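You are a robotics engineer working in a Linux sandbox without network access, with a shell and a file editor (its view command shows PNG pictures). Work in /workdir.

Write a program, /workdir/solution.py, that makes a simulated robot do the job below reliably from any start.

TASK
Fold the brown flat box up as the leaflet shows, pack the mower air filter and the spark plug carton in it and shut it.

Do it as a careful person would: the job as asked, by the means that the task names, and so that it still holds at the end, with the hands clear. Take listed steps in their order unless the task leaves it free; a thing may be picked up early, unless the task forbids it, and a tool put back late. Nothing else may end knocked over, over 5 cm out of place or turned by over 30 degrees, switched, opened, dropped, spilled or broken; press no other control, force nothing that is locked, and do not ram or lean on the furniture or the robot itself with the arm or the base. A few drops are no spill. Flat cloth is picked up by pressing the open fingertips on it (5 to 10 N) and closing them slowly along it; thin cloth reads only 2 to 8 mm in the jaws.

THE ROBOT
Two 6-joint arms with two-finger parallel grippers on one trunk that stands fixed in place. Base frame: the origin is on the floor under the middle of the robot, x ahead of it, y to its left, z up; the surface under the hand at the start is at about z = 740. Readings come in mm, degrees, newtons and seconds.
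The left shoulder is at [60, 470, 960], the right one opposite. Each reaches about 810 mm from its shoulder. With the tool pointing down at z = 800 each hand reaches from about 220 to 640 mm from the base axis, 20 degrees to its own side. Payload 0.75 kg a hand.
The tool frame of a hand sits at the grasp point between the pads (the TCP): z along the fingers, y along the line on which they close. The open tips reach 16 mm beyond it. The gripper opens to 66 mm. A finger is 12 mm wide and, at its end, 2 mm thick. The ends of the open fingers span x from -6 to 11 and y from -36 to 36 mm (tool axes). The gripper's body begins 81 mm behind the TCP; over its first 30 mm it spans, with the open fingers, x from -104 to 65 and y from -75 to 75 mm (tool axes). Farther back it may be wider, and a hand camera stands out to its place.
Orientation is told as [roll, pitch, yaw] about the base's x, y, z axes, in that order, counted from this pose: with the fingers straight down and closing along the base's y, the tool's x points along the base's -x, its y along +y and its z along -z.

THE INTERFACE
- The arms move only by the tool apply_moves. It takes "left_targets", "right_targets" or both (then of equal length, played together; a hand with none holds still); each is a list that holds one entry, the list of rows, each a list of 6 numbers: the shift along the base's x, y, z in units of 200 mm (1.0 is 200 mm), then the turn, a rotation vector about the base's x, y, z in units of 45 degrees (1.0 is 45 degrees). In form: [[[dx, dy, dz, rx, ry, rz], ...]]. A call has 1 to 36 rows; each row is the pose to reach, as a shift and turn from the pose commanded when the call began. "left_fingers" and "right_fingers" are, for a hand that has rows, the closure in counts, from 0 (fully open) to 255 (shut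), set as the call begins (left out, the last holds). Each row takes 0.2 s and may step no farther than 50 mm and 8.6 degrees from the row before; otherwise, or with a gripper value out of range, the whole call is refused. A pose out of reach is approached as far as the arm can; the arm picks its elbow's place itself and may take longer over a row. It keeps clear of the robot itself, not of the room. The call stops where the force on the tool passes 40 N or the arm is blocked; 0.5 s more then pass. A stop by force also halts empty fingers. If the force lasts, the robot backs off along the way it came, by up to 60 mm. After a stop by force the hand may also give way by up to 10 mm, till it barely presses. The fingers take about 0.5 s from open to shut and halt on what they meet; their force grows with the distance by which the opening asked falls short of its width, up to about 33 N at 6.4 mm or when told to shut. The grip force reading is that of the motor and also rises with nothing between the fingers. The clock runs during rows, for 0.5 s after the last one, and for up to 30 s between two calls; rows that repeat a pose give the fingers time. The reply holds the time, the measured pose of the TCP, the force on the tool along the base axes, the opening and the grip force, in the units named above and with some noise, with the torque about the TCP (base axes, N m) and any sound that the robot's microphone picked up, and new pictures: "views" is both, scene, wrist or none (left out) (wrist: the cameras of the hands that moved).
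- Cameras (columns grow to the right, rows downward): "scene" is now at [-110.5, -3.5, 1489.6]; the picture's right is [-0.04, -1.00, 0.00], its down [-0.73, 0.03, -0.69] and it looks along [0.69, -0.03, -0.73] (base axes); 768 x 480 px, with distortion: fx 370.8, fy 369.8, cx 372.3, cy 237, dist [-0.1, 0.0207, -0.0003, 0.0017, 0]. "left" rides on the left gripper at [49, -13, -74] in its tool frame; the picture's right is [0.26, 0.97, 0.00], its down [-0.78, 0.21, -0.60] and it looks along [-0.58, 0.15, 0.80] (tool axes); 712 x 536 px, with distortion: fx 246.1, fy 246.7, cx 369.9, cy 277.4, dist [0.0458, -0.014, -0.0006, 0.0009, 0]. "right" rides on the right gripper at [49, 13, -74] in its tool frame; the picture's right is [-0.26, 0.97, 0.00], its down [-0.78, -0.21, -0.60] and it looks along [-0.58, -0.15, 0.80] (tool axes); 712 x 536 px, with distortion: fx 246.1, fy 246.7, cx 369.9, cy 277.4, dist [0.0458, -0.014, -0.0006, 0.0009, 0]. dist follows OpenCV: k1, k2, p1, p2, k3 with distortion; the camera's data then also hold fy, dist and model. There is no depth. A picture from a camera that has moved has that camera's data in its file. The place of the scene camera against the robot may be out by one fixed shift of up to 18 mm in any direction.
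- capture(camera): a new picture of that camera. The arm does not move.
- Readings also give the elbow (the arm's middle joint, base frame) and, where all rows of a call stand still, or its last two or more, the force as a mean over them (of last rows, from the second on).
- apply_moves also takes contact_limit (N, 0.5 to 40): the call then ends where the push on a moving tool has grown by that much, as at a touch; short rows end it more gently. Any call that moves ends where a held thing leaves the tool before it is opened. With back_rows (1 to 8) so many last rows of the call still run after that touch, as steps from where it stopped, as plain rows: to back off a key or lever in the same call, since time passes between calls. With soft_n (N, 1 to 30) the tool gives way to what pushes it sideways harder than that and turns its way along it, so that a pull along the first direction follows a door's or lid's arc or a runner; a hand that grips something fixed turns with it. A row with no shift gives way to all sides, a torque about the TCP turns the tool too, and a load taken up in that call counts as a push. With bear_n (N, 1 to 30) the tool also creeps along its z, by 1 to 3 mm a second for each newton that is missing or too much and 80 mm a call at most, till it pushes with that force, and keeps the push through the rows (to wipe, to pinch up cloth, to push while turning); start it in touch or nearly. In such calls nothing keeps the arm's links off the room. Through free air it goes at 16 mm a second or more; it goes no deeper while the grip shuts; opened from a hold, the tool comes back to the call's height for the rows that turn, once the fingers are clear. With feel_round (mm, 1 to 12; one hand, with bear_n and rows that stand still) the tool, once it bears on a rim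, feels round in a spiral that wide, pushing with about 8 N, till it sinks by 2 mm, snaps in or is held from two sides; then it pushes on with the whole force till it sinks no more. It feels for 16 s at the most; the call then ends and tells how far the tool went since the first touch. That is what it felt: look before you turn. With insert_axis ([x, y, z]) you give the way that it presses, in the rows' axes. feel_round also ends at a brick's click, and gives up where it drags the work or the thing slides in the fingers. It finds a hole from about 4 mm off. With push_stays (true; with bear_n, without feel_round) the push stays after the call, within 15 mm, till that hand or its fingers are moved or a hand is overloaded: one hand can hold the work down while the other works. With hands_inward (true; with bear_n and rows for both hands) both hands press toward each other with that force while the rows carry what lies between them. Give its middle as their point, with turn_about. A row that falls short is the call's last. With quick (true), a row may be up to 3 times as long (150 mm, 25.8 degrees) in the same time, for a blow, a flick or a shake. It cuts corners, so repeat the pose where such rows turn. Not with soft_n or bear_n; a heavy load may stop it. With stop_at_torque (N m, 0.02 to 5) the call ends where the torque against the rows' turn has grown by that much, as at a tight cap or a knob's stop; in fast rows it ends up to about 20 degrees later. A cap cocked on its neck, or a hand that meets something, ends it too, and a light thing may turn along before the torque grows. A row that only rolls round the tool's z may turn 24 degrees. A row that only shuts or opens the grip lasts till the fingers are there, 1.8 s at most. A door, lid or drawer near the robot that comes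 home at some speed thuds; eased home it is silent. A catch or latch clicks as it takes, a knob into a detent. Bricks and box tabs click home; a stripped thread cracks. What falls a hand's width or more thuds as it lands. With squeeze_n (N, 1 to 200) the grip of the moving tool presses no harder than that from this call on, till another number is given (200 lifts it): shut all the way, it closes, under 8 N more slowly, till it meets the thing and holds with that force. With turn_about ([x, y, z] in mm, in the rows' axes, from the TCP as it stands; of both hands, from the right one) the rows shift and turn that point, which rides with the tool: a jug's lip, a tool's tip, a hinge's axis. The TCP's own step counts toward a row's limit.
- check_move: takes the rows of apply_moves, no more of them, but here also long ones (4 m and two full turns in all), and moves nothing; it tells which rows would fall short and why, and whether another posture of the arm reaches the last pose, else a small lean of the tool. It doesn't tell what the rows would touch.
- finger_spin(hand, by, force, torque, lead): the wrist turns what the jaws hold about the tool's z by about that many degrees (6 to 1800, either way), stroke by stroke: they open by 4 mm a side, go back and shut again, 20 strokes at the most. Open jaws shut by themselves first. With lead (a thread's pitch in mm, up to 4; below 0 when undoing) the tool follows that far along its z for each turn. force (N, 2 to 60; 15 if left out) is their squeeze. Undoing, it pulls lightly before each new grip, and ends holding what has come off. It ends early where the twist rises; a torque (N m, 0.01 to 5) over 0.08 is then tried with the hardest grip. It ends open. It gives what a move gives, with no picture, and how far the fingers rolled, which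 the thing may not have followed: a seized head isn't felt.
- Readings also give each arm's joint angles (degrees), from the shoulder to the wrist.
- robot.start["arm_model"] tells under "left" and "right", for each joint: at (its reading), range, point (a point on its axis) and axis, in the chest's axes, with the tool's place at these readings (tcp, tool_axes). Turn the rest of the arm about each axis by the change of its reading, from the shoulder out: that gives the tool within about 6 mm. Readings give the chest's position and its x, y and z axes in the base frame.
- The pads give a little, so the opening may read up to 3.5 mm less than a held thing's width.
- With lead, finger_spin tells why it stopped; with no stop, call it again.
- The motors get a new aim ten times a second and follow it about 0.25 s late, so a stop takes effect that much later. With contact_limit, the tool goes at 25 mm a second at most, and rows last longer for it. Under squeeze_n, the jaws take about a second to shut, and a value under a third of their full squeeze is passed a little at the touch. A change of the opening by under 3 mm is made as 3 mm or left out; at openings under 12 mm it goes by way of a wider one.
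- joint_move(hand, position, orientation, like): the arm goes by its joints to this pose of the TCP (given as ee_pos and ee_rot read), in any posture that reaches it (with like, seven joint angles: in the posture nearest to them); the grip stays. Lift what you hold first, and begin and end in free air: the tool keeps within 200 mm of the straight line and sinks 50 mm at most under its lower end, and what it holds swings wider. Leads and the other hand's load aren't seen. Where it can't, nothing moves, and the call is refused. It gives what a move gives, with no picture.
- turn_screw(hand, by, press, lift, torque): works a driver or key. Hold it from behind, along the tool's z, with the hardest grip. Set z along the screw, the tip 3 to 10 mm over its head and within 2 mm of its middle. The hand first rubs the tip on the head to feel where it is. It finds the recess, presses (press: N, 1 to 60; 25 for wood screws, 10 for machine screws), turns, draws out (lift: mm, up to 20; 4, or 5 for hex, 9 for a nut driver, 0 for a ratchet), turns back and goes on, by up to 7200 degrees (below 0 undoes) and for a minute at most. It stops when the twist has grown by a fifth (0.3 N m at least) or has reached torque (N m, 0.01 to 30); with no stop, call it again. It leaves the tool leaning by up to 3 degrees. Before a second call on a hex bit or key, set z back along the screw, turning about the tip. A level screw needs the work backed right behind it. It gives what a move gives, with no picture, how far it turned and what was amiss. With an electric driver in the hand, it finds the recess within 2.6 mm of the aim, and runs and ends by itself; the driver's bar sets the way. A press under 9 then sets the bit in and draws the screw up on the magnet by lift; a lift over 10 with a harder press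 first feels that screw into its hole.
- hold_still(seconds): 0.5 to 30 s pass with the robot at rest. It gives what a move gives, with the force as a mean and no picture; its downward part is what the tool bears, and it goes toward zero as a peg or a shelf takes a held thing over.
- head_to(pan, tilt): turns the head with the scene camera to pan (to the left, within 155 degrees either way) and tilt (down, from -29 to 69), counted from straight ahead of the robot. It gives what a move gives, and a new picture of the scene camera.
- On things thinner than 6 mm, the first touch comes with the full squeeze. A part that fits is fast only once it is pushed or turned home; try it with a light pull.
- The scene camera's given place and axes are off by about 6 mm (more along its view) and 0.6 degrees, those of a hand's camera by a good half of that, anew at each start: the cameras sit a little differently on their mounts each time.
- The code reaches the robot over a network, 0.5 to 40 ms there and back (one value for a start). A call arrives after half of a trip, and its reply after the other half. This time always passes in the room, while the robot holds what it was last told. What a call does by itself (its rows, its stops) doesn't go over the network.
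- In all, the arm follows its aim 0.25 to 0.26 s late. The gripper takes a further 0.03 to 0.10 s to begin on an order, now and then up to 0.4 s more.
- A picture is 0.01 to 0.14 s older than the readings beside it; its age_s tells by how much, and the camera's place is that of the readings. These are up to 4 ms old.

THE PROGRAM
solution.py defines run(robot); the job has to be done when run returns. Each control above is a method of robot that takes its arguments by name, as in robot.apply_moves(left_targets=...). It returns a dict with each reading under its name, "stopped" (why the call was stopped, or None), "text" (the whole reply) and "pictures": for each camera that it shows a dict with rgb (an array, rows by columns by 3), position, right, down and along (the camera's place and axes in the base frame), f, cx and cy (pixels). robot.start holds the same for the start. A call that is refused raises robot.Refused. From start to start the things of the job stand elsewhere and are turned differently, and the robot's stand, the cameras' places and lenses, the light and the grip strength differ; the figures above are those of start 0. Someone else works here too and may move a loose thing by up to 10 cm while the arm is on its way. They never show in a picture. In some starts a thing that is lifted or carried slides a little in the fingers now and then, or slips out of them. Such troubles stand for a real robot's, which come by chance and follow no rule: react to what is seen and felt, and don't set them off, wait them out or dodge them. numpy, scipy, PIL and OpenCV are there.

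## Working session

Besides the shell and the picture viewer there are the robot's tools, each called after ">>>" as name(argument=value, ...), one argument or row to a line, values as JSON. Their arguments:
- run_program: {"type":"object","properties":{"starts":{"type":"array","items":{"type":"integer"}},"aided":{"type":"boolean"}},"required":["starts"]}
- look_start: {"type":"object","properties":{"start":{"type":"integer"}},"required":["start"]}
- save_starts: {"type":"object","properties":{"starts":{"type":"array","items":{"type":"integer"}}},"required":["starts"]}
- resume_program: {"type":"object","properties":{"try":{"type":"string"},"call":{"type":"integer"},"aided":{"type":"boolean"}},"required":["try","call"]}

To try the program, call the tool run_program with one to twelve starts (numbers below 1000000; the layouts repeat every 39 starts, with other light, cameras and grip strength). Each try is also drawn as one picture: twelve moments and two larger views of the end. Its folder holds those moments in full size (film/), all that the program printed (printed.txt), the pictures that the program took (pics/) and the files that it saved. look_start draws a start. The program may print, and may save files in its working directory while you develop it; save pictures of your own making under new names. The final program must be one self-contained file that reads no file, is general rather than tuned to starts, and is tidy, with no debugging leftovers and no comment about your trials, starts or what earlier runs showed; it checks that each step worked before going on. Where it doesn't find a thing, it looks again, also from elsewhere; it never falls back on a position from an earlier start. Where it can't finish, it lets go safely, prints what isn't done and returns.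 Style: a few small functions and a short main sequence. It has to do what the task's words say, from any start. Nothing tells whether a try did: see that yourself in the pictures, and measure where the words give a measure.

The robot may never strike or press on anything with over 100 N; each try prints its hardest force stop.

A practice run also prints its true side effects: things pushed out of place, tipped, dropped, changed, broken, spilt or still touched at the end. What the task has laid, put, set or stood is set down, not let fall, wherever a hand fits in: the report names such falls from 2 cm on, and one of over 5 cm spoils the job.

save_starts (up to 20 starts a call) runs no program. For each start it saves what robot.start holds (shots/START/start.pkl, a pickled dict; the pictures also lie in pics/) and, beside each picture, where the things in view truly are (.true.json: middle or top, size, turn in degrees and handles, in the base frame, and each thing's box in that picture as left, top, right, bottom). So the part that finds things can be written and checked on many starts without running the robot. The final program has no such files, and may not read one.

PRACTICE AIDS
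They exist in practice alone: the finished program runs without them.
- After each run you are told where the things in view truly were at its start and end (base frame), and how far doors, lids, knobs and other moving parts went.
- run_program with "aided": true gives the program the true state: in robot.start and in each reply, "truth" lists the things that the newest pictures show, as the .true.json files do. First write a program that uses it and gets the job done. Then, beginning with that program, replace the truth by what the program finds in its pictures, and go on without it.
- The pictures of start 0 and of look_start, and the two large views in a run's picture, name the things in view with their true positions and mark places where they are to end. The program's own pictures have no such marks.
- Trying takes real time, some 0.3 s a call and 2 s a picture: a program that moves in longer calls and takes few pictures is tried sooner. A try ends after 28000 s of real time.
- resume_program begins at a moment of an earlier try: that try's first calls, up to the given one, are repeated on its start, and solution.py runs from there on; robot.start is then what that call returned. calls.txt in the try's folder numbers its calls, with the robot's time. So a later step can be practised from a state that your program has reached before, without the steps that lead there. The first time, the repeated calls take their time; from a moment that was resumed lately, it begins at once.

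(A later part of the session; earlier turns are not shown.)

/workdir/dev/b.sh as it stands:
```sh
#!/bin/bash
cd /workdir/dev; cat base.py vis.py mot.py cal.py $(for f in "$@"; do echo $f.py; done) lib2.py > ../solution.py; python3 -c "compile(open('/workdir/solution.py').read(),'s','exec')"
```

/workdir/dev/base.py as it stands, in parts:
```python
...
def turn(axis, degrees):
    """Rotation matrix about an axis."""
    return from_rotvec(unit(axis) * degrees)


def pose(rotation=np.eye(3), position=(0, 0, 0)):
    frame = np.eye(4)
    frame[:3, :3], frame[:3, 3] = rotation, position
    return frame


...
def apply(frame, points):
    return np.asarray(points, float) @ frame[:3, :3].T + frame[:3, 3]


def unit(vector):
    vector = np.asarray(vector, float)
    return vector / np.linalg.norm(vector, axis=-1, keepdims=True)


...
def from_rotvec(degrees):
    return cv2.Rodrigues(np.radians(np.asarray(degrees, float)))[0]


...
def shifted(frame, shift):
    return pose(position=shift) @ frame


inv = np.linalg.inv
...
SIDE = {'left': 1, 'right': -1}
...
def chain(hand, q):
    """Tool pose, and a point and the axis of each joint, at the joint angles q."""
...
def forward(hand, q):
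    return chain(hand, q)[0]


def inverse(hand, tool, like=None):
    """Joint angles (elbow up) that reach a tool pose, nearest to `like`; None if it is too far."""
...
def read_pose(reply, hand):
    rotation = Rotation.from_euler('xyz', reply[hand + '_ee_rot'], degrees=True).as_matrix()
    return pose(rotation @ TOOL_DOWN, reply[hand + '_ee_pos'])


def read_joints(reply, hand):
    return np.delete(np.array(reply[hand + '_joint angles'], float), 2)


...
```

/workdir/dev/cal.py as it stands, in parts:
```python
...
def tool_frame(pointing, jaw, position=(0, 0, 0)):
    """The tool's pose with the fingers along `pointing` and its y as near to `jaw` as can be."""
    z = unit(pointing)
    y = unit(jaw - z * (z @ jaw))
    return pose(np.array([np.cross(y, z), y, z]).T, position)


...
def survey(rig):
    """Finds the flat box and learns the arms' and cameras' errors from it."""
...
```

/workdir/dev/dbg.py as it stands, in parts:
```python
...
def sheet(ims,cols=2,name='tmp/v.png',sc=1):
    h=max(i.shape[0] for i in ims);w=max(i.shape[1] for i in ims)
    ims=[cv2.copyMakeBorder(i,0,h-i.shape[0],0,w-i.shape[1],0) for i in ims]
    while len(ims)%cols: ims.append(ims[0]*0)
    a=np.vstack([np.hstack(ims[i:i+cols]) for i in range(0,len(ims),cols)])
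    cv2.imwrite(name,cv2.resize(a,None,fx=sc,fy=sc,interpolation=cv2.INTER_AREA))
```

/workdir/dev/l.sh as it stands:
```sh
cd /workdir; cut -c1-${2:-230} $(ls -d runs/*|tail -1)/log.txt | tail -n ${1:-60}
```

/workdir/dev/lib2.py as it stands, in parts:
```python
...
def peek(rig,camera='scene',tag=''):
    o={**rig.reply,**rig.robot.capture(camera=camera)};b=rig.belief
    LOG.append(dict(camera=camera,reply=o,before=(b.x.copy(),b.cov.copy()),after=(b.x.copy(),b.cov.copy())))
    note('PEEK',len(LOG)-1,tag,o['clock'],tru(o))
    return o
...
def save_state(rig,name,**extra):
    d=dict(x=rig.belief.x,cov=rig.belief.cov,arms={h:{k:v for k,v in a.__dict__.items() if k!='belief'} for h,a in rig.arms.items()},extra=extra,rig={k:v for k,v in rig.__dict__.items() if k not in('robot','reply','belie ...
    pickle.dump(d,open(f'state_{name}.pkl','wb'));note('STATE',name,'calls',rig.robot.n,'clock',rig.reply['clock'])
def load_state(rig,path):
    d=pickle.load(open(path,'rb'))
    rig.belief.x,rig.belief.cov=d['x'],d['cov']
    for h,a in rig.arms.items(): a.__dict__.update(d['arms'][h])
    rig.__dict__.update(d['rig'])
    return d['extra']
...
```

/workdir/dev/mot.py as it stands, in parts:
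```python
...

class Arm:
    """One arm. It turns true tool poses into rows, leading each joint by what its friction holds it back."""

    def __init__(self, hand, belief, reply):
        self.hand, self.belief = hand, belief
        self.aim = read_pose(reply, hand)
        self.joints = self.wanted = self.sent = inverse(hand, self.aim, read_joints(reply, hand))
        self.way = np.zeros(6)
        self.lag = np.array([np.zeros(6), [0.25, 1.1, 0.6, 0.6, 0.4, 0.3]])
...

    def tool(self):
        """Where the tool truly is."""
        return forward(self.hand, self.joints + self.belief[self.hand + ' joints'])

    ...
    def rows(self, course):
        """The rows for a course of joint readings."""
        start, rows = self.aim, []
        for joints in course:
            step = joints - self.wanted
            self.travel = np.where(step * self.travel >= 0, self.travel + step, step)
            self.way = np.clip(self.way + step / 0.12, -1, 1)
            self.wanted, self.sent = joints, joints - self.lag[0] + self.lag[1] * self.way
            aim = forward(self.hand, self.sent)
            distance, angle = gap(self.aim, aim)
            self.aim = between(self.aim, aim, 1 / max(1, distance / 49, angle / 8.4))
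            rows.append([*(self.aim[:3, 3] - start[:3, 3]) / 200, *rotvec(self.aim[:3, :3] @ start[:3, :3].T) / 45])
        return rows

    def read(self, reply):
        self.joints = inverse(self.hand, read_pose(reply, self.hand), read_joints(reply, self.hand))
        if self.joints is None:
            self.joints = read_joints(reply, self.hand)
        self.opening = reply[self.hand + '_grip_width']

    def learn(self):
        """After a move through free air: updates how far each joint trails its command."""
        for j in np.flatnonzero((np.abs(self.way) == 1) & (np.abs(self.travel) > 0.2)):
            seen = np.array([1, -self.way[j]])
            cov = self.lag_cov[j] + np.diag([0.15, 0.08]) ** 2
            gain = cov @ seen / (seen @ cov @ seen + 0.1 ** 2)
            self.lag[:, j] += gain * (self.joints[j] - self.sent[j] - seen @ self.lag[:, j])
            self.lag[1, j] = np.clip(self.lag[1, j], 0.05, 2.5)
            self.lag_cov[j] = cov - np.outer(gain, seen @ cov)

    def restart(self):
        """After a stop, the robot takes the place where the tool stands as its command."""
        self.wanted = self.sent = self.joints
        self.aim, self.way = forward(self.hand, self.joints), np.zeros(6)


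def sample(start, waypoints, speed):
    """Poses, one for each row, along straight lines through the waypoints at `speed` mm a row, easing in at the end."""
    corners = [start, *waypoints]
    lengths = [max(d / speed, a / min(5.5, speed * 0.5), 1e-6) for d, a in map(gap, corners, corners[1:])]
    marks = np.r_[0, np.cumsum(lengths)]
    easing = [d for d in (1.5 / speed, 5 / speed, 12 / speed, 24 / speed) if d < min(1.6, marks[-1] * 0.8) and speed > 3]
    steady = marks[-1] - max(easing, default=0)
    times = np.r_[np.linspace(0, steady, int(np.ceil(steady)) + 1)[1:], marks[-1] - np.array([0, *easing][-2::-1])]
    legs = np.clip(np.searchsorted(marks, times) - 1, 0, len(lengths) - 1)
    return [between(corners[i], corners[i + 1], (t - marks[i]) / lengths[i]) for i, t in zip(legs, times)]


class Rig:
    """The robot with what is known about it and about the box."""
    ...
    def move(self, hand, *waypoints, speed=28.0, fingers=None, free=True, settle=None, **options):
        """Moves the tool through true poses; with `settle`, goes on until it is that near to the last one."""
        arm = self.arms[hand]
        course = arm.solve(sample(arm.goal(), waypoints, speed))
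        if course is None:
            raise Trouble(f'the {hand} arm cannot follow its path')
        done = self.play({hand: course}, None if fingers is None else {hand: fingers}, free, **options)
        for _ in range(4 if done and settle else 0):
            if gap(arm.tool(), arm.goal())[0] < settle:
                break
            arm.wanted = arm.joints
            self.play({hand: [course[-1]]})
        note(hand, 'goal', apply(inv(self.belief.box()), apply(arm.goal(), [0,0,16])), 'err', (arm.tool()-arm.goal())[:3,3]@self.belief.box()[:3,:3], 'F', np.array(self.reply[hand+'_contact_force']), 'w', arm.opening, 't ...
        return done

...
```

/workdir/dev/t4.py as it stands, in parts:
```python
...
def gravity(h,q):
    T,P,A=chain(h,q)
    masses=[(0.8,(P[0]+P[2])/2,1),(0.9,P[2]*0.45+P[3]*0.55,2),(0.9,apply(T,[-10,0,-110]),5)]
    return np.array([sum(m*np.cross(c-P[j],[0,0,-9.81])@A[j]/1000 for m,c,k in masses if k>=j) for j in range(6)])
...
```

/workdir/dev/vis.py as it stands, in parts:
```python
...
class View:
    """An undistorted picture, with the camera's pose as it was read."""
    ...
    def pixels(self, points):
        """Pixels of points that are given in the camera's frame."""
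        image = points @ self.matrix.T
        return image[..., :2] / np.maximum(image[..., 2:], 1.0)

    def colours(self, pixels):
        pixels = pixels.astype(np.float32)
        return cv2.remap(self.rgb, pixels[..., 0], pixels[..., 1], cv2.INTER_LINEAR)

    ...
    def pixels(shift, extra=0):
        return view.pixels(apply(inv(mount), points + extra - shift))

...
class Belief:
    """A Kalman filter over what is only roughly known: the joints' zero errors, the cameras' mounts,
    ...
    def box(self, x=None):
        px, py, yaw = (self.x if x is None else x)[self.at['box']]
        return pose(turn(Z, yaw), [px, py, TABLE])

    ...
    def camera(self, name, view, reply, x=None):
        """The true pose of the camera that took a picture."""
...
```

>>> run_program(
  starts=[4],
  aided=true,
)

```text
start 4: the program ran to its end; ended at 77 s after 42 calls; force stops 0; side effects: none; picture: runs/007_start4/film.png
truly, at the start (base frame, mm): brown flat box middle [303.0, 89.0, 741.0], turned 20.0 degrees; mower air filter middle [387.0, -162.0, 750.0], turned -9.0 degrees; brown flat box inside top [302.0, 91.0, 743.0], turned 20.0 degrees; spark plug carton middle [323.0, -303.0, 751.0], turned -81.0 degrees; brown flat box right side middle [412.0, 129.0, 741.0], turned to 0.0 degrees (shut 90.0, open 0.0); brown flat box front wall middle [340.0, -11.0, 741.0], turned to -0.0 degrees (shut 90.0, open 0.0); brown flat box wall top middle [349.0, -37.0, 741.0], turned to -0.0 degrees (shut 90.0, open 0.0); brown flat box right front ear middle [449.0, 28.0, 741.0], turned to -0.0 degrees (shut 90.0, open 0.0); brown flat box back wall middle [266.0, 189.0, 741.0], turned to -0.0 degrees (shut 90.0, open 0.0); brown flat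 box inner wall middle [359.0, -62.0, 741.0], turned to -0.0 degrees (shut 90.0, open 0.0); brown flat box left side middle [194.0, 49.0, 741.0], turned to 0.0 degrees (shut 90.0, open 0.0); brown flat box right back ear middle [375.0, 228.0, 741.0], turned to 0.0 degrees (shut 90.0, open 0.0); brown flat box left front ear middle [231.0, -52.0, 741.0], turned to -0.0 degrees (shut 90.0, open 0.0); leaflet middle [635.0, 157.0, 873.0], turned -86.0 degrees; brown flat box lid middle [231.0, 284.0, 741.0], turned to -0.0 degrees (shut 90.0, open 0.0); brown flat box right lid wing middle [330.0, 323.0, 741.0], turned to 0.0 degrees (shut 90.0, open 0.0)
truly, at the end (base frame, mm): brown flat box middle [303.0, 89.0, 741.0], turned 20.0 degrees; mower air filter middle [387.0, -162.0, 750.0], turned -9.0 degrees; brown flat box inside top [302.0, 91.0, 743.0], turned 20.0 degrees; spark plug carton middle [323.0, -303.0, 751.0], turned -81.0 degrees; brown flat box right front ear middle [449.0, 28.0, 741.0], turned to -0.0 degrees (shut 90.0, open 0.0); brown flat box right side middle [412.0, 129.0, 741.0], turned to 0.0 degrees (shut 90.0, open 0.0); brown flat box front wall middle [340.0, -11.0, 741.0], turned to -0.0 degrees (shut 90.0, open 0.0); brown flat box wall top middle [349.0, -37.0, 741.0], turned to -0.0 degrees (shut 90.0, open 0.0); brown flat box inner wall middle [359.0, -62.0, 741.0], turned to -0.0 degrees (shut 90.0, open 0.0); brown flat box right back ear middle [375.0, 228.0, 741.0], turned to 0.0 degrees (shut 90.0, open 0.0); brown flat box back wall middle [266.0, 189.0, 741.0], turned to -0.0 degrees (shut 90.0, open 0.0); brown flat box left front ear middle [231.0, -52.0, 741.0], turned to -0.0 degrees (shut 90.0, open 0.0); brown flat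 box left side middle [194.0, 49.0, 741.0], turned to 0.0 degrees (shut 90.0, open 0.0); leaflet middle [635.0, 157.0, 873.0], turned -86.0 degrees; brown flat box left back ear middle [158.0, 148.0, 741.0], turned to 0.0 degrees (shut 90.0, open 0.0); brown flat box right lid wing middle [330.0, 323.0, 741.0], turned to 0.0 degrees (shut 90.0, open 0.0)
truly, parts that move: brown flat box right side turns from 90 (shut) to 0 (open) degrees: 0 at the start, 0 to 0 on the way, 0 at the end; brown flat box front wall turns from 90 (shut) to 0 (open) degrees: -0 at the start, -0 to -0 on the way, -0 at the end; brown flat box wall top turns from 90 (shut) to 0 (open) degrees: -0 at the start, -0 to -0 on the way, -0 at the end; brown flat box right front ear turns from 90 (shut) to 0 (open) degrees: -0 at the start, -0 to -0 on the way, -0 at the end; brown flat box back wall turns from 90 (shut) to 0 (open) degrees: -0 at the start, -0 to -0 on the way, -0 at the end; brown flat box inner wall turns from 90 (shut) to 0 (open) degrees: -0 at the start, -0 to -0 on the way, -0 at the end; brown flat box left side turns from 90 (shut) to 0 (open) degrees: 0 at the start, 0 to 0 on the way, 0 at the end; brown flat box right back ear turns from 90 (shut) to 0 (open) degrees: 0 at the start, 0 to 0 on the way, 0 at the end
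```

```bash
/workdir/dev/l.sh
```

```text
left goal [ 30.5  96.9 114.2] err [-3.7 -0.7  0.3] F [-3.5  4.1  1. ] w 66.1 t 8.2
LOOK 0 left 129 (493, 0.24716026876215866) [309.2  95.1  19.6]  | TRUE [303.0, 89.0, 741.0] 20 t0 
skip
left goal [ 10.5 132.9 116.4] err [-6.4  8.4 -0.8] F [ 3.  -2.  -2.4] w 66.1 t 12.2
LOOK 1 left 120 (661, 0.16167537353304193) [306.   88.6  20. ]  | TRUE [303.0, 89.0, 741.0] 20 t0 
left goal [ 95.1 171.5 116.9] err [ 2.1  2.2 -0.1] F [ 4.5 -1.8 -2. ] w 66.1 t 16.9
LOOK 2 left 120 (452, 0.43823871974626805) [306.3  89.   20. ]  | TRUE [303.0, 89.0, 741.0] 20 t0 
left goal [ 52.9  90.2 114.6] err [-6.9 -1.6 -4.9] F [-3.2  5.4 -0.7] w 66.1 t 19.9
LOOK 3 left 127 (533, 0.23120117037484844) [306.6  88.7  20. ]  | TRUE [303.0, 89.0, 741.0] 20 t0 
left [ 0.8 -0.1 -0.  -1.  -1.6 -1.9] [0.6 0.4 0.5 0.2 0.2 0.4] [ 1.5 -0.1 -5.4  0.2 -0.1  0. ] [-0.9 -1.  -0.  -0.3  1.7 -0. ] [0.1 0.5 0.5 2.4 1.  2.1]
left goal [137.6 281.2 244. ] err [ -3.9 -12.3  -0.9] F [ 1.3 -0.5 -4.5] w 66.1 t 24.1
right goal [-30.1 -64.5 114.2] err [-2.9 -2.4 -8.9] F [-4.  -7.2  0.3] w 66.1 t 28.6
LOOK 4 right 103 (544, 0.23846518637788897) [304.8  87.8  19.7]  | TRUE [303.0, 89.0, 741.0] 20 t0 
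right goal [  -3.4 -197.8  119.7] err [-4.  -0.9 -6.2] F [ 3.7  4.9 -3.5] w 66.1 t 32.9
LOOK 5 right 148 (659, 0.2984757323605526) [302.   86.6  19.3]  | TRUE [303.0, 89.0, 741.0] 20 t0 
right goal [-20.5 -80.4 116.4] err [-8.4  5.6  2. ] F [-1.9 -1.2  1.2] w 66.1 t 39.3
LOOK 6 right 140 (562, 0.23424752505601049) [301.6  86.   19.3]  | TRUE [303.0, 89.0, 741.0] 20 t0 
right goal [ -29.  -150.9  116.9] err [-3.1 -1.9 -6.6] F [ 4.6  5.9 -2.5] w 66.1 t 44.0
LOOK 7 right 104 (634, 0.2012831290647749) [301.5  85.6  19.3]  | TRUE [303.0, 89.0, 741.0] 20 t0 
right goal [  5.8 -59.8 114.6] err [ 3.2 -4.  -0. ] F [ -4.1 -11.5  -0.8] w 66.1 t 47.0
LOOK 8 right 136 (553, 0.16294261689509665) [301.6  85.7  19.3]  | TRUE [303.0, 89.0, 741.0] 20 t0 
right [-0.1 -0.3  0.4 -1.2  1.8 -0.3] [0.2 0.2 0.3 0.1 0.1 0.3] [-5.8 -0.5 -3.2 -0.3 -0.   0. ] [-0.4  0.3  0.4  1.7  0.3 -1.2] [0.2 0.9 0.6 0.1 0.7 0.2]
right goal [-124.3 -471.1  244. ] err [ 1.  -4.2  6.3] F [ 0.8  0.6 -3.5] w 66.1 t 51.8
STATE cal calls 22 clock 51.8
/workdir/runs/007_start4 ['NOTES.md', 'shots', 'solution.py', 'dev', 'tmp', 'pics', 'start0', 'runs']
left goal [ 79.9 -69.7 111.8] err [ 0.3  0.  -0.8] F [ 3.3 -1.1 -3.8] w 30.1 t 60.6
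right goal [ -37.8 -194.1  204. ] err [-0.   0.3 -0.1] F [ 2.2  1.9 -0.7] w 66.1 t 66.1
left goal [ 79.9 -69.7 111.8] err [-0.  -1.4  1.1] F [0.8 0.2 1.2] w 30.1 t 70.7
PEEK 9  70.7 [303.0, 89.0, 741.0] 20 t0 
left goal [ 79.9 -69.7 111.8] err [-0.3  0.8 -0.6] F [ 5.9 -4.3 -4. ] w 30.1 t 77.4
PEEK 10  77.4 [303.0, 89.0, 741.0] 20 t0 
Traceback (most recent call last):
  File "solution.py", line 705, in run
    try: main(rig)
         ~~~~^^^^^
  File "solution.py", line 660, in main
    rig.move('left',T@pose(turn(Z,a)),settle=1)
    ~~~~~~~~^^^^^^^^^^^^^^^^^^^^^^^^^^^^^^^^^^^
  File "solution.py", line 576, in move
    raise Trouble(f'the {hand} arm cannot follow its path')
<run_path>.Trouble: the left arm cannot follow its path
```

```bash
cd /workdir; cat > dev/t8.py <<'EOF'
from dbg import *
np.set_printoptions(precision=2)
L=pickle.load(open('runs/005_start18/log.pkl','rb'))
exec(open('dev/t4.py').read().split('for h in SIDE')[0].split("D=pickle")[1].split('\n',1)[1])
for h in SIDE:
    d=[(o,k) for _,o,k in L[1:] if k['hand']==h]
    print(L[0][1][h+'_ee_rot'])
    def way(Q):
        w=np.zeros(6)
        for s in np.diff(Q,axis=0): w=np.clip(w+s/0.5,-1,1)
        return w
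    W=np.array([way(k['Q']) for o,k in d]);V=np.array([k['Q'][-3]-k['Q'][-4] for o,k in d])
    Rq=np.array([inverse(h,read_pose(o,h),read_joints(o,h)) for o,k in d]);G=np.array([gravity(h,q) for q in Rq])
    for use in ('w','wg','wv','wgv','wgvf'):
        F={'w':W,'g':G,'v':V,'f':W*np.abs(G)}
        def res(x):
            out=[]
            for i,(o,k) in enumerate(d):
                T=shifted(k['T']@pose(from_rotvec(x[3:6])),x[:3])
                q=inverse(h,T,Rq[i])
                out.append(Rq[i]-q-x[6:12]-sum(x[12+6*j:18+6*j]*F[u][i] for j,u in enumerate(use)))
            return np.r_[np.concatenate(out),x[:3]/30,x[6:]/10]
        r=least_squares(res,np.zeros(12+6*len(use)),loss='soft_l1',f_scale=0.3)
        e=r.fun[:6*len(d)].reshape(-1,6)
        print(h,use,'rms',np.sqrt((e**2).mean(0)),*r.x.reshape(-1,6))
EOF
python3 dev/t8.py
```

```text
[0.7, 0.4, 0.0]
left w rms [0.11 0.32 0.28 0.13 0.22 0.18] [-1.62  0.64 11.12  1.25 -0.65  0.06] [-0.08  1.6   0.23 -0.05 -0.19  0.  ] [-0.17 -0.98 -0.33 -0.2  -0.15 -0.19]
left wg rms [0.11 0.29 0.26 0.12 0.21 0.18] [-1.63  0.58 10.69  1.24 -0.66  0.04] [-0.09  0.74 -0.66 -0.02 -0.1   0.  ] [-0.17 -0.99 -0.35 -0.19 -0.12 -0.2 ] [0.   0.1  0.25 0.5  0.3  0.09]
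left wv rms [0.1  0.32 0.26 0.13 0.21 0.17] [-1.11  0.33 10.67  1.23 -0.66  0.04] [-0.08  1.46  0.35 -0.05 -0.16 -0.  ] [-0.12 -0.94 -0.21 -0.18 -0.05 -0.15] [-0.02 -0.02 -0.05 -0.01 -0.03 -0.  ]
left wgv rms [0.1  0.28 0.24 0.11 0.21 0.17] [-1.22  0.34 10.26  1.22 -0.66  0.03] [-0.09  0.59 -0.41 -0.02 -0.08 -0.  ] [-0.12 -0.93 -0.24 -0.18 -0.05 -0.13] [ 0.    0.11  0.2   0.55  0.19 -0.04] [-0.02 -0.04 -0.04 -0.   -0.03 -0.01]
left wgvf rms [0.1  0.26 0.23 0.12 0.18 0.18] [-1.16  0.6  10.41  1.23 -0.65  0.01] [-0.06  0.5  -0.27 -0.02 -0.1   0.  ] [-0.12 -0.27 -0.82 -0.17  0.05 -0.13] [-0.    0.12  0.15  0.48 -0.05 -0.2 ] [-0.02 -0.04 -0.04  0.   -0.01 -0.01] [ 0.   -0.08  0.17 -0.07 -0.9  -0.21]
[-0.6, 0.6, 0.1]
right w rms [0.09 0.42 0.41 0.19 0.27 0.21] [-1.03  0.15  8.43 -0.89 -0.79 -0.12] [-0.14  1.64  0.24 -0.01  0.03  0.  ] [-0.13 -0.97 -0.45 -0.19 -0.14 -0.18]
right wg rms [0.1  0.36 0.4  0.15 0.26 0.2 ] [-0.86 -0.16  8.2  -0.89 -0.81 -0.08] [-0.1  -0.31 -0.85  0.05  0.02 -0.  ] [-0.14 -1.15 -0.35 -0.13 -0.12 -0.18] [-0.    0.22  0.27  0.74  0.52  2.34]
right wv rms [0.09 0.42 0.42 0.18 0.27 0.19] [-1.13  0.14  8.27 -0.89 -0.8  -0.12] [-0.14  1.64  0.19  0.    0.07 -0.  ] [-0.09 -1.01 -0.4  -0.12 -0.12  0.04] [-0.03  0.03 -0.01 -0.03 -0.01 -0.04]
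right wgv rms [0.09 0.35 0.4  0.14 0.26 0.18] [-0.97 -0.18  8.   -0.89 -0.82 -0.08] [-0.1  -0.31 -0.72  0.07  0.07 -0.  ] [-0.08 -1.16 -0.33 -0.07 -0.12  0.05] [0.   0.22 0.22 0.76 0.55 2.04] [-0.04  0.01 -0.   -0.02  0.   -0.04]
right wgvf rms [0.09 0.35 0.4  0.14 0.27 0.17] [-0.83 -0.24  8.02 -0.9  -0.83 -0.07] [-0.09  0.05  0.23  0.06  0.06  0.  ] [-0.08 -0.66 -1.72 -0.1  -0.13  0.04] [ 0.    0.19 -0.    0.72  0.57  2.04] [-0.04  0.01 -0.01 -0.02  0.   -0.04] [ 0.   -0.06  0.35  0.12  0.08  0.4 ]
```

```bash
cd /workdir; python3 - <<'EOF'
s=open('dev/mot.py').read()
a=s.index('class Arm:');b=s.index('    def tool(self):')
s=s[:a]+'''def gravity(hand, joints):
    """Roughly the torque (N m) that the arm's weight puts on each joint."""
    tool, points, axes = chain(hand, joints)
    masses = ((0.8, (points[0] + points[2]) / 2, 1), (0.9, (points[2] + points[3]) / 2, 2), (0.9, apply(tool, [-10, 0, -110]), 5))
    return np.array([sum(mass * np.cross(centre - points[j], -Z) @ axes[j] / 102 for mass, centre, last in masses if j <= last)
                     for j in range(6)])


def jacobian(hand, joints):
    """The tool's shift (base axes) and turn (its own axes) for one degree of each joint."""
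    tool, points, axes = chain(hand, joints)
    return np.vstack([np.radians(np.cross(axes, tool[:3, 3] - points)).T, (axes @ tool[:3, :3]).T])


class Arm:
    """One arm. Its joints come to rest off their command, by a bias, a sag under the arm's weight and a play from
    friction. A Kalman filter learns these, and the error of `aim`, the commanded pose; the rows make up for them."""

    def __init__(self, hand, belief, reply):
        self.hand, self.belief = hand, belief
        self.read(reply)
        self.lag = np.array([[-0.1, 0, 0, 0, -0.1, 0], [0, 0.2, 0.06, 0.6, 0.3, 0], [0.15, 1.0, 0.45, 0.2, 0.2, 0.2]])
        self.cov = np.diag(np.r_[[0.1, 0.3, 0.3, 0.1, 0.1, 0.1], [0, 0.05, 0.08, 0.2, 0.2, 0],
                                 [0.05, 0.2, 0.15, 0.07, 0.07, 0.07], np.zeros(6)] ** 2)
        self.restart()

    def restart(self):
        """At the start and after a stop, the command is known only from where the arm stands."""
        self.wanted, self.way, self.travel = self.joints, np.zeros(6), np.zeros(6)
        self.aim = forward(self.hand, self.joints - (self.lag * self.causes(self.joints)).sum(0))
        self.cov[18:, :] = self.cov[:, 18:] = 0
        self.cov[18:, 18:] = np.diag([4.0, 4, 5, 0.7, 0.7, 0.3]) ** 2

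    def causes(self, joints):
        return np.array([np.ones(6), gravity(self.hand, joints), -self.way])

'''+s[b:]
s=s.replace('''            self.wanted, self.sent = joints, joints - self.lag[0] + self.lag[1] * self.way
            aim = forward(self.hand, self.sent)
''','''            self.cov[range(6), range(6)] += np.array([1, 6, 6, 2, 3, 2]) ** 2 * 1e-4 * min(np.abs(step[:5]).max(), 3)
            self.wanted = joints
            aim = forward(self.hand, joints - (self.lag * self.causes(joints)).sum(0))
''')
a=s.index('    def learn(self):');b=s.index('def sample(')
s=s[:a]+'''    def learn(self):
        """After a move through free air: learns from the joints that moved how far they trail."""
        moved = (np.abs(self.way) == 1) & (np.abs(self.travel) > 0.2)
        sent, causes = inverse(self.hand, self.aim, self.joints), self.causes(self.joints)
        if sent is None or not moved.any():
            return
        slopes = np.hstack([*map(np.diag, causes), np.linalg.pinv(jacobian(self.hand, sent))])[moved]
        surprise = (self.joints - sent - (self.lag * causes).sum(0))[moved]
        gain = self.cov @ slopes.T @ inv(slopes @ self.cov @ slopes.T + np.eye(moved.sum()) * 0.07 ** 2)
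        change = gain @ surprise
        self.cov -= gain @ slopes @ self.cov
        self.lag += change[:18].reshape(3, 6)
        self.lag[2] = np.clip(self.lag[2], 0.05, 2.0)
        self.aim = shifted(self.aim @ pose(from_rotvec(change[21:])), change[18:21])


'''+s[b:]
s=s.replace("'w', arm.opening,","'w', arm.opening, 'dq', arm.joints-arm.wanted, 'way', ''.join('+' if w==1 else '-' if w==-1 else '.' for w in arm.way),")
open('dev/mot.py','w').write(s)
EOF
cat > dev/e4.py <<'EOF'
def main(rig):
    survey(rig)
    save_state(rig,'cal')
    # gripper portraits
    T=tool_frame(unit([0.2,-1,-0.3]),X,[400,40,880])
    rig.move('left',T,fingers=30,settle=1)
    look=tool_frame(-Z,Y,[330,10,960])@pose(turn(Z,-60))
    rig.move('right',shifted(look,[0,-120,0]),settle=1)
    for a in (0,-45,-90,-135):
        rig.move('left',T@pose(turn(Z,a)),settle=1)
        peek(rig,'right')
EOF
dev/b.sh e4
```

```text
(no output)
```

>>> run_program(
  starts=[4],
  aided=true,
)

```text
start 4: the program ran to its end; ended at 79 s after 40 calls; force stops 0; side effects: none; picture: runs/008_start4/film.png
truly, at the start (base frame, mm): brown flat box middle [303.0, 89.0, 741.0], turned 20.0 degrees; mower air filter middle [387.0, -162.0, 750.0], turned -9.0 degrees; brown flat box inside top [302.0, 91.0, 743.0], turned 20.0 degrees; spark plug carton middle [323.0, -303.0, 751.0], turned -81.0 degrees; brown flat box right side middle [412.0, 129.0, 741.0], turned to 0.0 degrees (shut 90.0, open 0.0); brown flat box front wall middle [340.0, -11.0, 741.0], turned to -0.0 degrees (shut 90.0, open 0.0); brown flat box wall top middle [349.0, -37.0, 741.0], turned to -0.0 degrees (shut 90.0, open 0.0); brown flat box right front ear middle [449.0, 28.0, 741.0],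 turned to -0.0 degrees (shut 90.0, open 0.0); brown flat box back wall middle [266.0, 189.0, 741.0], turned to -0.0 degrees (shut 90.0, open 0.0); brown flat box inner wall middle [359.0, -62.0, 741.0], turned to -0.0 degrees (shut 90.0, open 0.0); brown flat box left side middle [194.0, 49.0, 741.0], turned to 0.0 degrees (shut 90.0, open 0.0); brown flat box right back ear middle [375.0, 228.0, 741.0], turned to 0.0 degrees (shut 90.0, open 0.0); brown flat box left front ear middle [231.0, -52.0, 741.0], turned to -0.0 degrees (shut 90.0, open 0.0); leaflet middle [635.0, 157.0, 873.0], turned -86.0 degrees; brown flat box lid middle [231.0, 284.0, 741.0], turned to -0.0 degrees (shut 90.0, open 0.0); brown flat box right lid wing middle [330.0, 323.0, 741.0], turned to 0.0 degrees (shut 90.0, open 0.0)
truly, at the end (base frame, mm): brown flat box middle [303.0, 89.0, 741.0], turned 20.0 degrees; mower air filter middle [387.0, -162.0, 750.0], turned -9.0 degrees; brown flat box inside top [302.0, 91.0, 743.0], turned 20.0 degrees; spark plug carton middle [323.0, -303.0, 751.0], turned -81.0 degrees; brown flat box right front ear middle [449.0, 28.0, 741.0], turned to -0.0 degrees (shut 90.0, open 0.0); brown flat box right side middle [412.0, 129.0, 741.0], turned to 0.0 degrees (shut 90.0, open 0.0); brown flat box front wall middle [340.0, -11.0, 741.0], turned to -0.0 degrees (shut 90.0, open 0.0); brown flat box wall top middle [349.0, -37.0, 741.0], turned to -0.0 degrees (shut 90.0, open 0.0); brown flat box inner wall middle [359.0, -62.0, 741.0], turned to -0.0 degrees (shut 90.0, open 0.0); brown flat box right back ear middle [375.0, 228.0, 741.0], turned to 0.0 degrees (shut 90.0, open 0.0); brown flat box left front ear middle [231.0, -52.0, 741.0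], turned to -0.0 degrees (shut 90.0, open 0.0); brown flat box back wall middle [266.0, 189.0, 741.0], turned to -0.0 degrees (shut 90.0, open 0.0); brown flat box left side middle [194.0, 49.0, 741.0], turned to 0.0 degrees (shut 90.0, open 0.0); leaflet middle [635.0, 157.0, 873.0], turned -86.0 degrees; brown flat box left back ear middle [158.0, 148.0, 741.0], turned to 0.0 degrees (shut 90.0, open 0.0); brown flat box right lid wing middle [330.0, 323.0, 741.0], turned to 0.0 degrees (shut 90.0, open 0.0)
truly, parts that move: brown flat box right side turns from 90 (shut) to 0 (open) degrees: 0 at the start, 0 to 0 on the way, 0 at the end; brown flat box front wall turns from 90 (shut) to 0 (open) degrees: -0 at the start, -0 to -0 on the way, -0 at the end; brown flat box wall top turns from 90 (shut) to 0 (open) degrees: -0 at the start, -0 to -0 on the way, -0 at the end; brown flat box right front ear turns from 90 (shut) to 0 (open) degrees: -0 at the start, -0 to -0 on the way, -0 at the end; brown flat box back wall turns from 90 (shut) to 0 (open) degrees: -0 at the start, -0 to -0 on the way, -0 at the end; brown flat box inner wall turns from 90 (shut) to 0 (open) degrees: -0 at the start, -0 to -0 on the way, -0 at the end; brown flat box left side turns from 90 (shut) to 0 (open) degrees: 0 at the start, 0 to 0 on the way, 0 at the end; brown flat box right back ear turns from 90 (shut) to 0 (open) degrees: 0 at the start, 0 to 0 on the way, 0 at the end
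```

```bash
/workdir/dev/l.sh | grep -v LOOK
```

```text
left goal [ 30.6  96.9 114.2] err [ 0.6 -0.5 -0.5] F [-3.6  4.8  2. ] w 66.1 dq [-0.2  0.3 -0.4  0.5  0.4 -0.6] way ++-+-- t 8.2
skip
left goal [ 11.2 133.2 116.4] err [ 2.2  0.4 -0.2] F [ 4.  -2.7 -3.1] w 66.1 dq [-0.3  0.2 -0.3 -0.4  0.3  0.1] way --++++ t 12.2
left goal [ 94.9 171.4 116.9] err [-0.6  0.8  0.7] F [ 5.6 -1.9 -2.3] w 66.1 dq [ 0.1 -0.4  0.4  0.8 -0.3 -0.4] way -.++-- t 16.9
left goal [ 52.8  90.6 114.6] err [ 0.6 -0.6  1.8] F [-3.2  5.6 -0.2] w 66.1 dq [ 0.  -0.4  0.3 -0.4 -0.5  0.2] way ++--++ t 19.9
left [ 0.8 -0.1 -0.1 -1.  -1.6 -1.9] [0.6 0.4 0.5 0.2 0.1 0.4] [ 1.5  0.  -5.3  0.2 -0.1  0. ] [ 0.  -0.7  0.8  0.  -0.4  0.2] [0.  0.2 0.1 0.6 0.3 0. ] [0.1 0.9 0.4 0.1 0.2 0.2]
left goal [137.7 281.5 244. ] err [1.7 0.6 2.2] F [ 0.8 -1.1 -3.4] w 66.1 dq [-0.3  0.  -0.4 -0.   0.3 -0.5] way ---+++ t 24.1
right goal [-30.2 -64.4 114.2] err [ 2.7 -0.1  4.5] F [-4.2 -8.5 -0.7] w 66.1 dq [-0.2 -0.3 -0.4 -0.1  0.2 -0.1] way ++--+- t 28.7
right goal [  -4.7 -198.   119.7] err [-0.3 -0.1 -3.4] F [ 3.6  4.9 -3.6] w 66.1 dq [-0.1  0.5  0.1 -1.8  0.1  1.8] way --+-++ t 32.9
right goal [-21.7 -80.6 116.4] err [-0.1  0.7  2.6] F [-3.  -3.6  0.8] w 66.1 dq [-0.1 -0.3  0.2  0.7 -0.1 -0.6] way -+-+++ t 39.4
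right goal [ -29.8 -151.   116.9] err [ 0.4 -0.1 -1.5] F [ 4.7  5.7 -3. ] w 66.1 dq [ 0.1  0.2  0.  -1.  -0.4  0.9] way --++-- t 44.0
right goal [  5.3 -59.9 114.6] err [ 0.9 -0.6  3.9] F [ -3.9 -11.1  -0.6] w 66.1 dq [-0.  -0.2 -0.4 -0.2  0.5  0.2] way ++--+- t 47.0
right [-0.2 -0.3  0.4 -1.2  1.8 -0.3] [0.2 0.2 0.3 0.1 0.1 0.3] [-5.8 -0.5 -3.2 -0.3 -0.   0. ] [ 0.  -0.2  0.   0.2  0.1  0. ] [0.  0.2 0.1 0.5 0.5 0. ] [0.2 1.1 0.4 0.1 0.2 0.2]
right goal [-124.6 -470.7  244. ] err [-0.5  0.4 -0.8] F [ 0.9  1.1 -3.6] w 66.1 dq [ 0.1 -0.2  0.3 -0.1 -0.3 -0.2] way ---++- t 51.9
STATE cal calls 22 clock 51.9
left goal [ 75.5 -90.6 135.5] err [-0.6 -0.3 -0.4] F [-2.2  2.8  0.4] w 30.1 dq [ 0.1  0.1 -0.  -0.   0.  -0. ] way ....-- t 58.1
right goal [ -38.1 -193.7  204. ] err [-0.1  0.5 -0.5] F [-0.9  0.5 -2.2] w 66.1 dq [ 0.1  0.1 -0.   0.  -0.  -0.2] way ...+.- t 62.7
left goal [ 75.5 -90.6 135.5] err [ 0.4  0.3 -0.4] F [ 2.6 -1.8 -3.2] w 30.1 dq [-0.1  0.1 -0.  -0.2  0.2  0.2] way --+-.. t 66.4
PEEK 9  66.4 [303.0, 89.0, 741.0] 20 t0 
left goal [ 75.5 -90.6 135.5] err [ 0.2  0.3 -0.5] F [ 0.8 -0.2 -3.1] w 30.1 dq [ 0.1 -0.   0.2  0.5 -0.1  0. ] way .-.-.+ t 70.4
PEEK 10  70.4 [303.0, 89.0, 741.0] 20 t0 
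left goal [ 75.5 -90.6 135.5] err [-1.   0.2 -0. ] F [-0.5 -1.1 -2.2] w 30.1 dq [ 0.1 -0.1  0.1  0.  -0.  -0.2] way ...-.+ t 73.5
PEEK 11  73.5 [303.0, 89.0, 741.0] 20 t0 
left goal [ 75.5 -90.6 135.5] err [ 0.4 -0.3  0.6] F [-1.1  0.6  0.7] w 30.1 dq [ 0.  -0.   0.   0.3  0.1 -0.2] way .+.+-. t 78.5
PEEK 12  78.5 [303.0, 89.0, 741.0] 20 t0 
```

```bash
cd /workdir
cat > dev/t9.py <<'EOF'
from dbg import *
L=pickle.load(open('runs/008_start4/log.pkl','rb'))
ims=[]
for i in (9,10,11,12):
    e=L[i];b=Belief();b.x,b.cov=e['after'];o=e['reply'];v=View(o['pictures']['right'])
    C=b.camera('right',v,o);T=forward('left',inverse('left',read_pose(o,'left'),read_joints(o,'left'))+b['left joints'])
    eye=(inv(T)@C)[:3,3];print(eye)
    e2=unit([-eye[1],eye[0],0]);print(e2)
    zz,uu=np.meshgrid(np.arange(-200,30,0.33),np.arange(-120,120,0.33))
    P=uu[...,None]*e2+zz[...,None]*Z
    im=v.colours(v.pixels(apply(inv(C)@T,P)))
    im=(255*(np.clip(im[...,::-1],0,255)/255)**0.55).astype(np.uint8).copy()
    for z in range(-200,30,20):
        for u in range(-120,121,20): cv2.circle(im,(int((z+200)/.33),int((u+120)/.33)),4 if u==0 and z==0 else 2,(0,0,255),-1)
    ims.append(im)
sheet(ims)
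EOF
python3 dev/t9.py
```

```text
[-202.3 -126.4  108.3]
[ 0.5 -0.8  0. ]
[ -53.2 -233.6  106.8]
[ 1.  -0.2  0. ]
[ 123.4 -204.   107.5]
[0.9 0.5 0. ]
[232.7 -54.3 107.3]
[0.2 1.  0. ]
```

View /workdir/tmp/v.png

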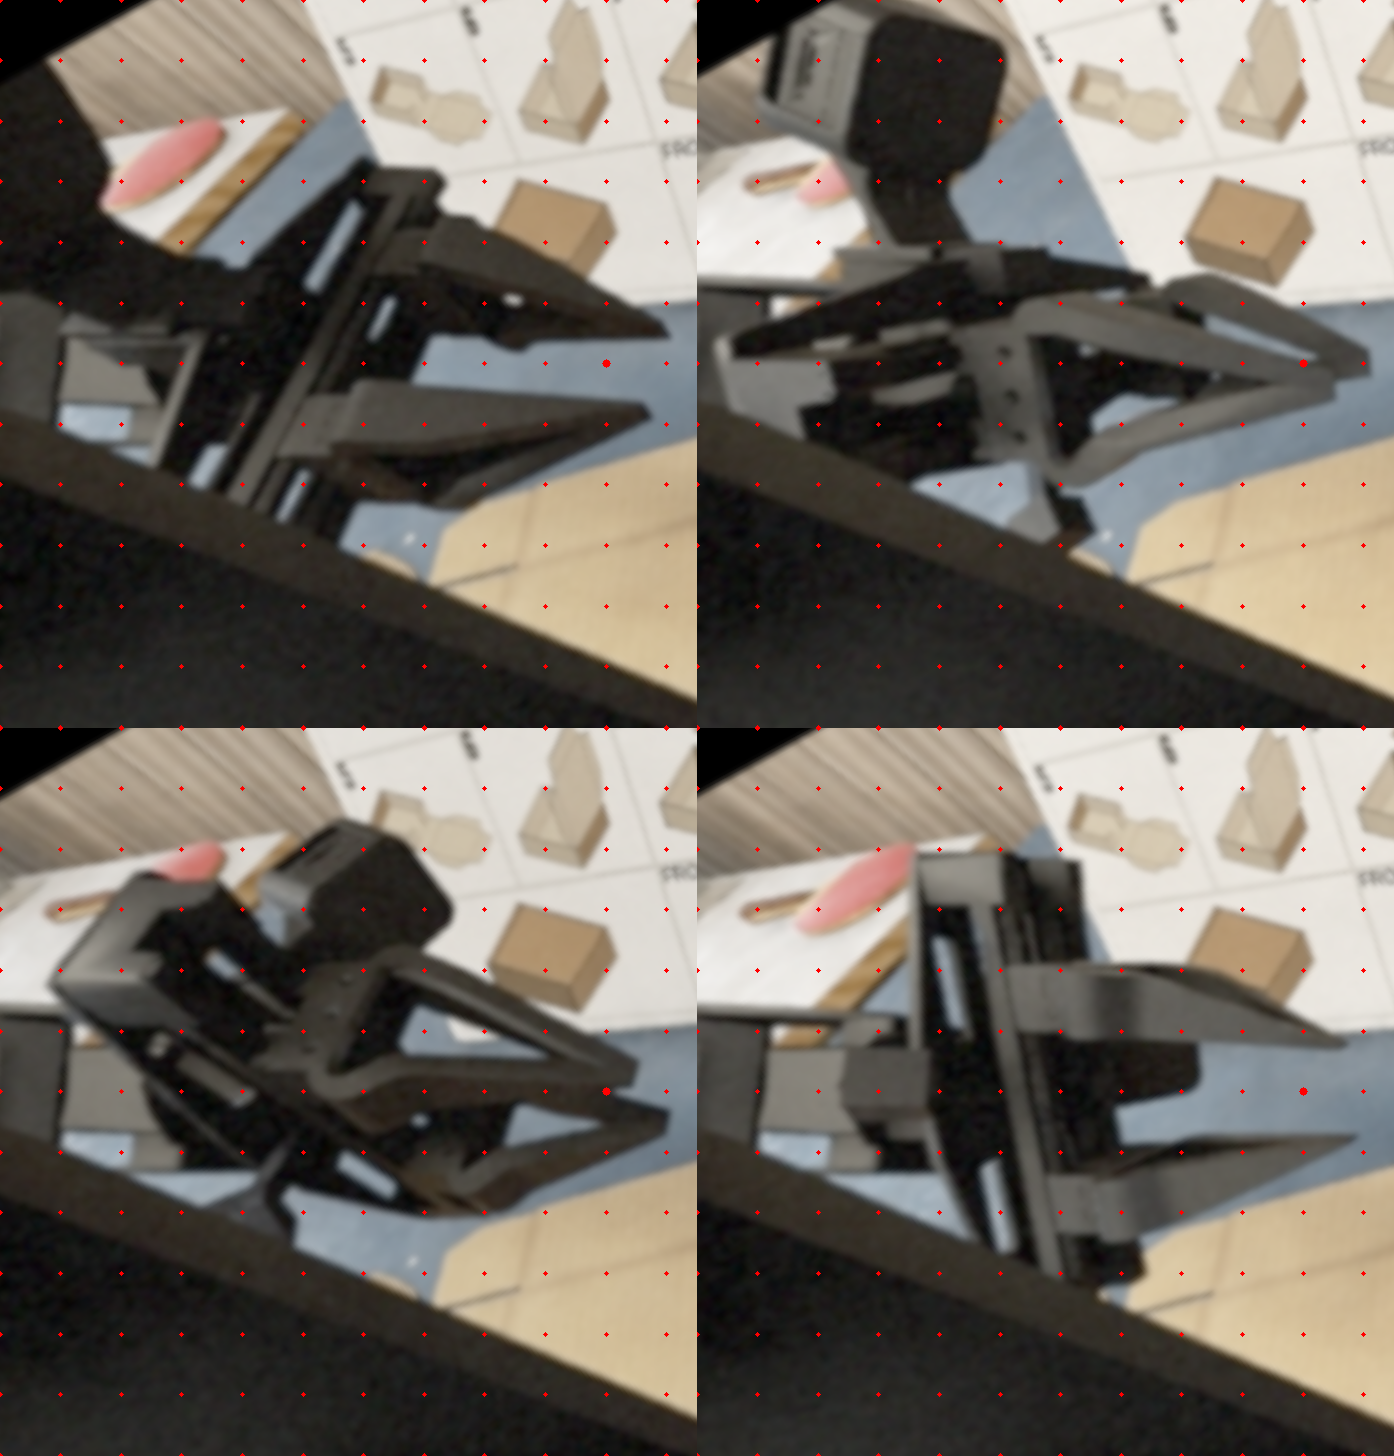

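```bash
cd /workdir
cat > dev/h1.py <<'EOF'

def tip(width=0.0, finger=0):
    return np.array([3.8, finger * width / 2, 16.0])
def placed(frame, local, point):
    return pose(frame[:3, :3], np.asarray(point, float) - frame[:3, :3] @ local)
def sind(a): return np.sin(np.radians(a))
def cosd(a): return np.cos(np.radians(a))
EOF
cat > dev/e5.py <<'EOF'
def main(rig):
    load_state(rig,'/workdir/runs/008_start4/state_cal.pkl')
    B=rig.belief.box()
    H=tool_frame([0,1,-1.3],-X)
    rig.move('right',B@placed(H,tip(),[20,-40,60]),fingers=0)
    rig.move('right',B@placed(H,tip(),[20,-40,8]),settle=1)
    rig.move('right',B@placed(H,tip(),[20,-40,-5]),speed=5,free=False)
    F=tool_frame([-sind(15),0,-cosd(15)],X);t=tip(66,1)
    def at(x,z): return B@placed(F,t,[x,40,z])
    rig.move('left',at(150,60))
    rig.move('left',at(148,5),settle=1)
    rig.move('left',at(148,-1.5),speed=3,free=False)
    rig.move('left',at(138,-1.5),speed=3,free=False)
    peek(rig,'left','touch')
    def arc(a0,a1,r=46): return [at(91.5+r*cosd(a),r*sind(a)) for a in np.linspace(a0,a1,5)]
    rig.move('left',*arc(0,15),speed=3,free=False)
    peek(rig,'left','15')
    rig.move('left',*arc(15,30),speed=3,free=False)
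    peek(rig,'scene','30')
    rig.move('left',at(150,28),speed=3,free=False)
    peek(rig,'scene','released')
    rig.robot.hold_still(seconds=10)
    peek(rig,'scene','10s')
    save_state(rig,'a')
EOF
dev/b.sh h1 e5
```

```text
(no output)
```

>>> resume_program(
  try="runs/008_start4",
  call=22,
  aided=true,
)

```text
start 4: the program ran to its end; ended at 88 s after 18 calls; force stops 0; side effects: spares box is still touched; picture: runs/009_start4/film.png
truly, at the start (base frame, mm): brown flat box middle [303.0, 89.0, 741.0], turned 20.0 degrees; mower air filter middle [387.0, -162.0, 750.0], turned -9.0 degrees; brown flat box inside top [302.0, 91.0, 743.0], turned 20.0 degrees; spark plug carton middle [323.0, -303.0, 751.0], turned -81.0 degrees; brown flat box right side middle [412.0, 129.0, 741.0], turned to 0.0 degrees (shut 90.0, open 0.0); brown flat box front wall middle [340.0, -11.0, 741.0], turned to -0.0 degrees (shut 90.0, open 0.0); brown flat box wall top middle [349.0, -37.0, 741.0], turned to -0.0 degrees (shut 90.0, open 0.0); brown flat box right front ear middle [449.0, 28.0, 741.0], turned to -0.0 degrees (shut 90.0, open 0.0); brown flat box back wall middle [266.0, 189.0, 741.0], turned to -0.0 degrees (shut 90.0, open 0.0); brown flat box inner wall middle [359.0, -62.0, 741.0], turned to -0.0 degrees (shut 90.0, open 0.0); brown flat box left side middle [194.0, 49.0, 741.0], turned to 0.0 degrees (shut 90.0, open 0.0); brown flat box right back ear middle [375.0, 228.0, 741.0], turned to 0.0 degrees (shut 90.0, open 0.0); brown flat box left front ear middle [231.0, -52.0, 741.0], turned to -0.0 degrees (shut 90.0, open 0.0); leaflet middle [635.0, 157.0, 873.0], turned -86.0 degrees; brown flat box lid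 middle [231.0, 284.0, 741.0], turned to -0.0 degrees (shut 90.0, open 0.0); brown flat box right lid wing middle [330.0, 323.0, 741.0], turned to 0.0 degrees (shut 90.0, open 0.0)
truly, at the end (base frame, mm): brown flat box middle [303.0, 95.0, 741.0], turned 22.0 degrees; mower air filter middle [387.0, -162.0, 750.0], turned -9.0 degrees; brown flat box inside top [302.0, 97.0, 743.0], turned 22.0 degrees; spark plug carton middle [323.0, -303.0, 751.0], turned -81.0 degrees; brown flat box right side middle [410.0, 140.0, 742.0], turned to 0.4 degrees (shut 90.0, open 0.0); brown flat box front wall middle [343.0, -3.0, 742.0], turned to 0.0 degrees (shut 90.0, open 0.0); brown flat box wall top middle [354.0, -29.0, 742.0], turned to -0.0 degrees (shut 90.0, open 0.0); brown flat box right back ear middle [370.0, 237.0, 742.0], turned to 0.0 degrees (shut 90.0, open 0.0); brown flat box right front ear middle [451.0, 40.0, 742.0], turned to 0.0 degrees (shut 90.0, open 0.0); brown flat box inner wall middle [364.0, -54.0, 742.0], turned to -0.0 degrees (shut 90.0, open 0.0); brown flat box left side middle [195.0, 51.0, 742.0], turned to 0.0 degrees (shut 90.0, open 0.0); brown flat box left front ear middle [236.0, -48.0, 742.0], turned to 0.0 degrees (shut 90.0, open 0.0); brown flat box back wall middle [262.0, 194.0, 742.0], turned to 0.0 degrees (shut 90.0, open 0.0); brown flat box right lid wing middle [320.0, 330.0, 742.0], turned to 0.0 degrees (shut 90.0, open 0.0); brown flat box left back ear middle [155.0, 149.0, 742.0], turned to 0.0 degrees (shut 90.0, open 0.0); leaflet middle [635.0, 157.0, 873.0], turned -86.0 degrees
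truly, parts that move: brown flat box right side turns from 90 (shut) to 0 (open) degrees: 0 at the start, 0 to 3.2 on the way, 0.4 at the end; brown flat box front wall turns from 90 (shut) to 0 (open) degrees: -0 at the start, -0 to -0 on the way, 0 at the end; brown flat box wall top turns from 90 (shut) to 0 (open) degrees: -0 at the start, -0 to -0 on the way, -0 at the end; brown flat box right front ear turns from 90 (shut) to 0 (open) degrees: -0 at the start, -0 to -0 on the way, 0 at the end; brown flat box back wall turns from 90 (shut) to 0 (open) degrees: -0 at the start, -0 to -0 on the way, 0 at the end; brown flat box inner wall turns from 90 (shut) to 0 (open) degrees: -0 at the start, -0 to -0 on the way, -0 at the end; brown flat box left side turns from 90 (shut) to 0 (open) degrees: 0 at the start, 0 to 0 on the way, 0 at the end; brown flat box right back ear turns from 90 (shut) to 0 (open) degrees: 0 at the start, 0 to 0 on the way, 0 at the end
```

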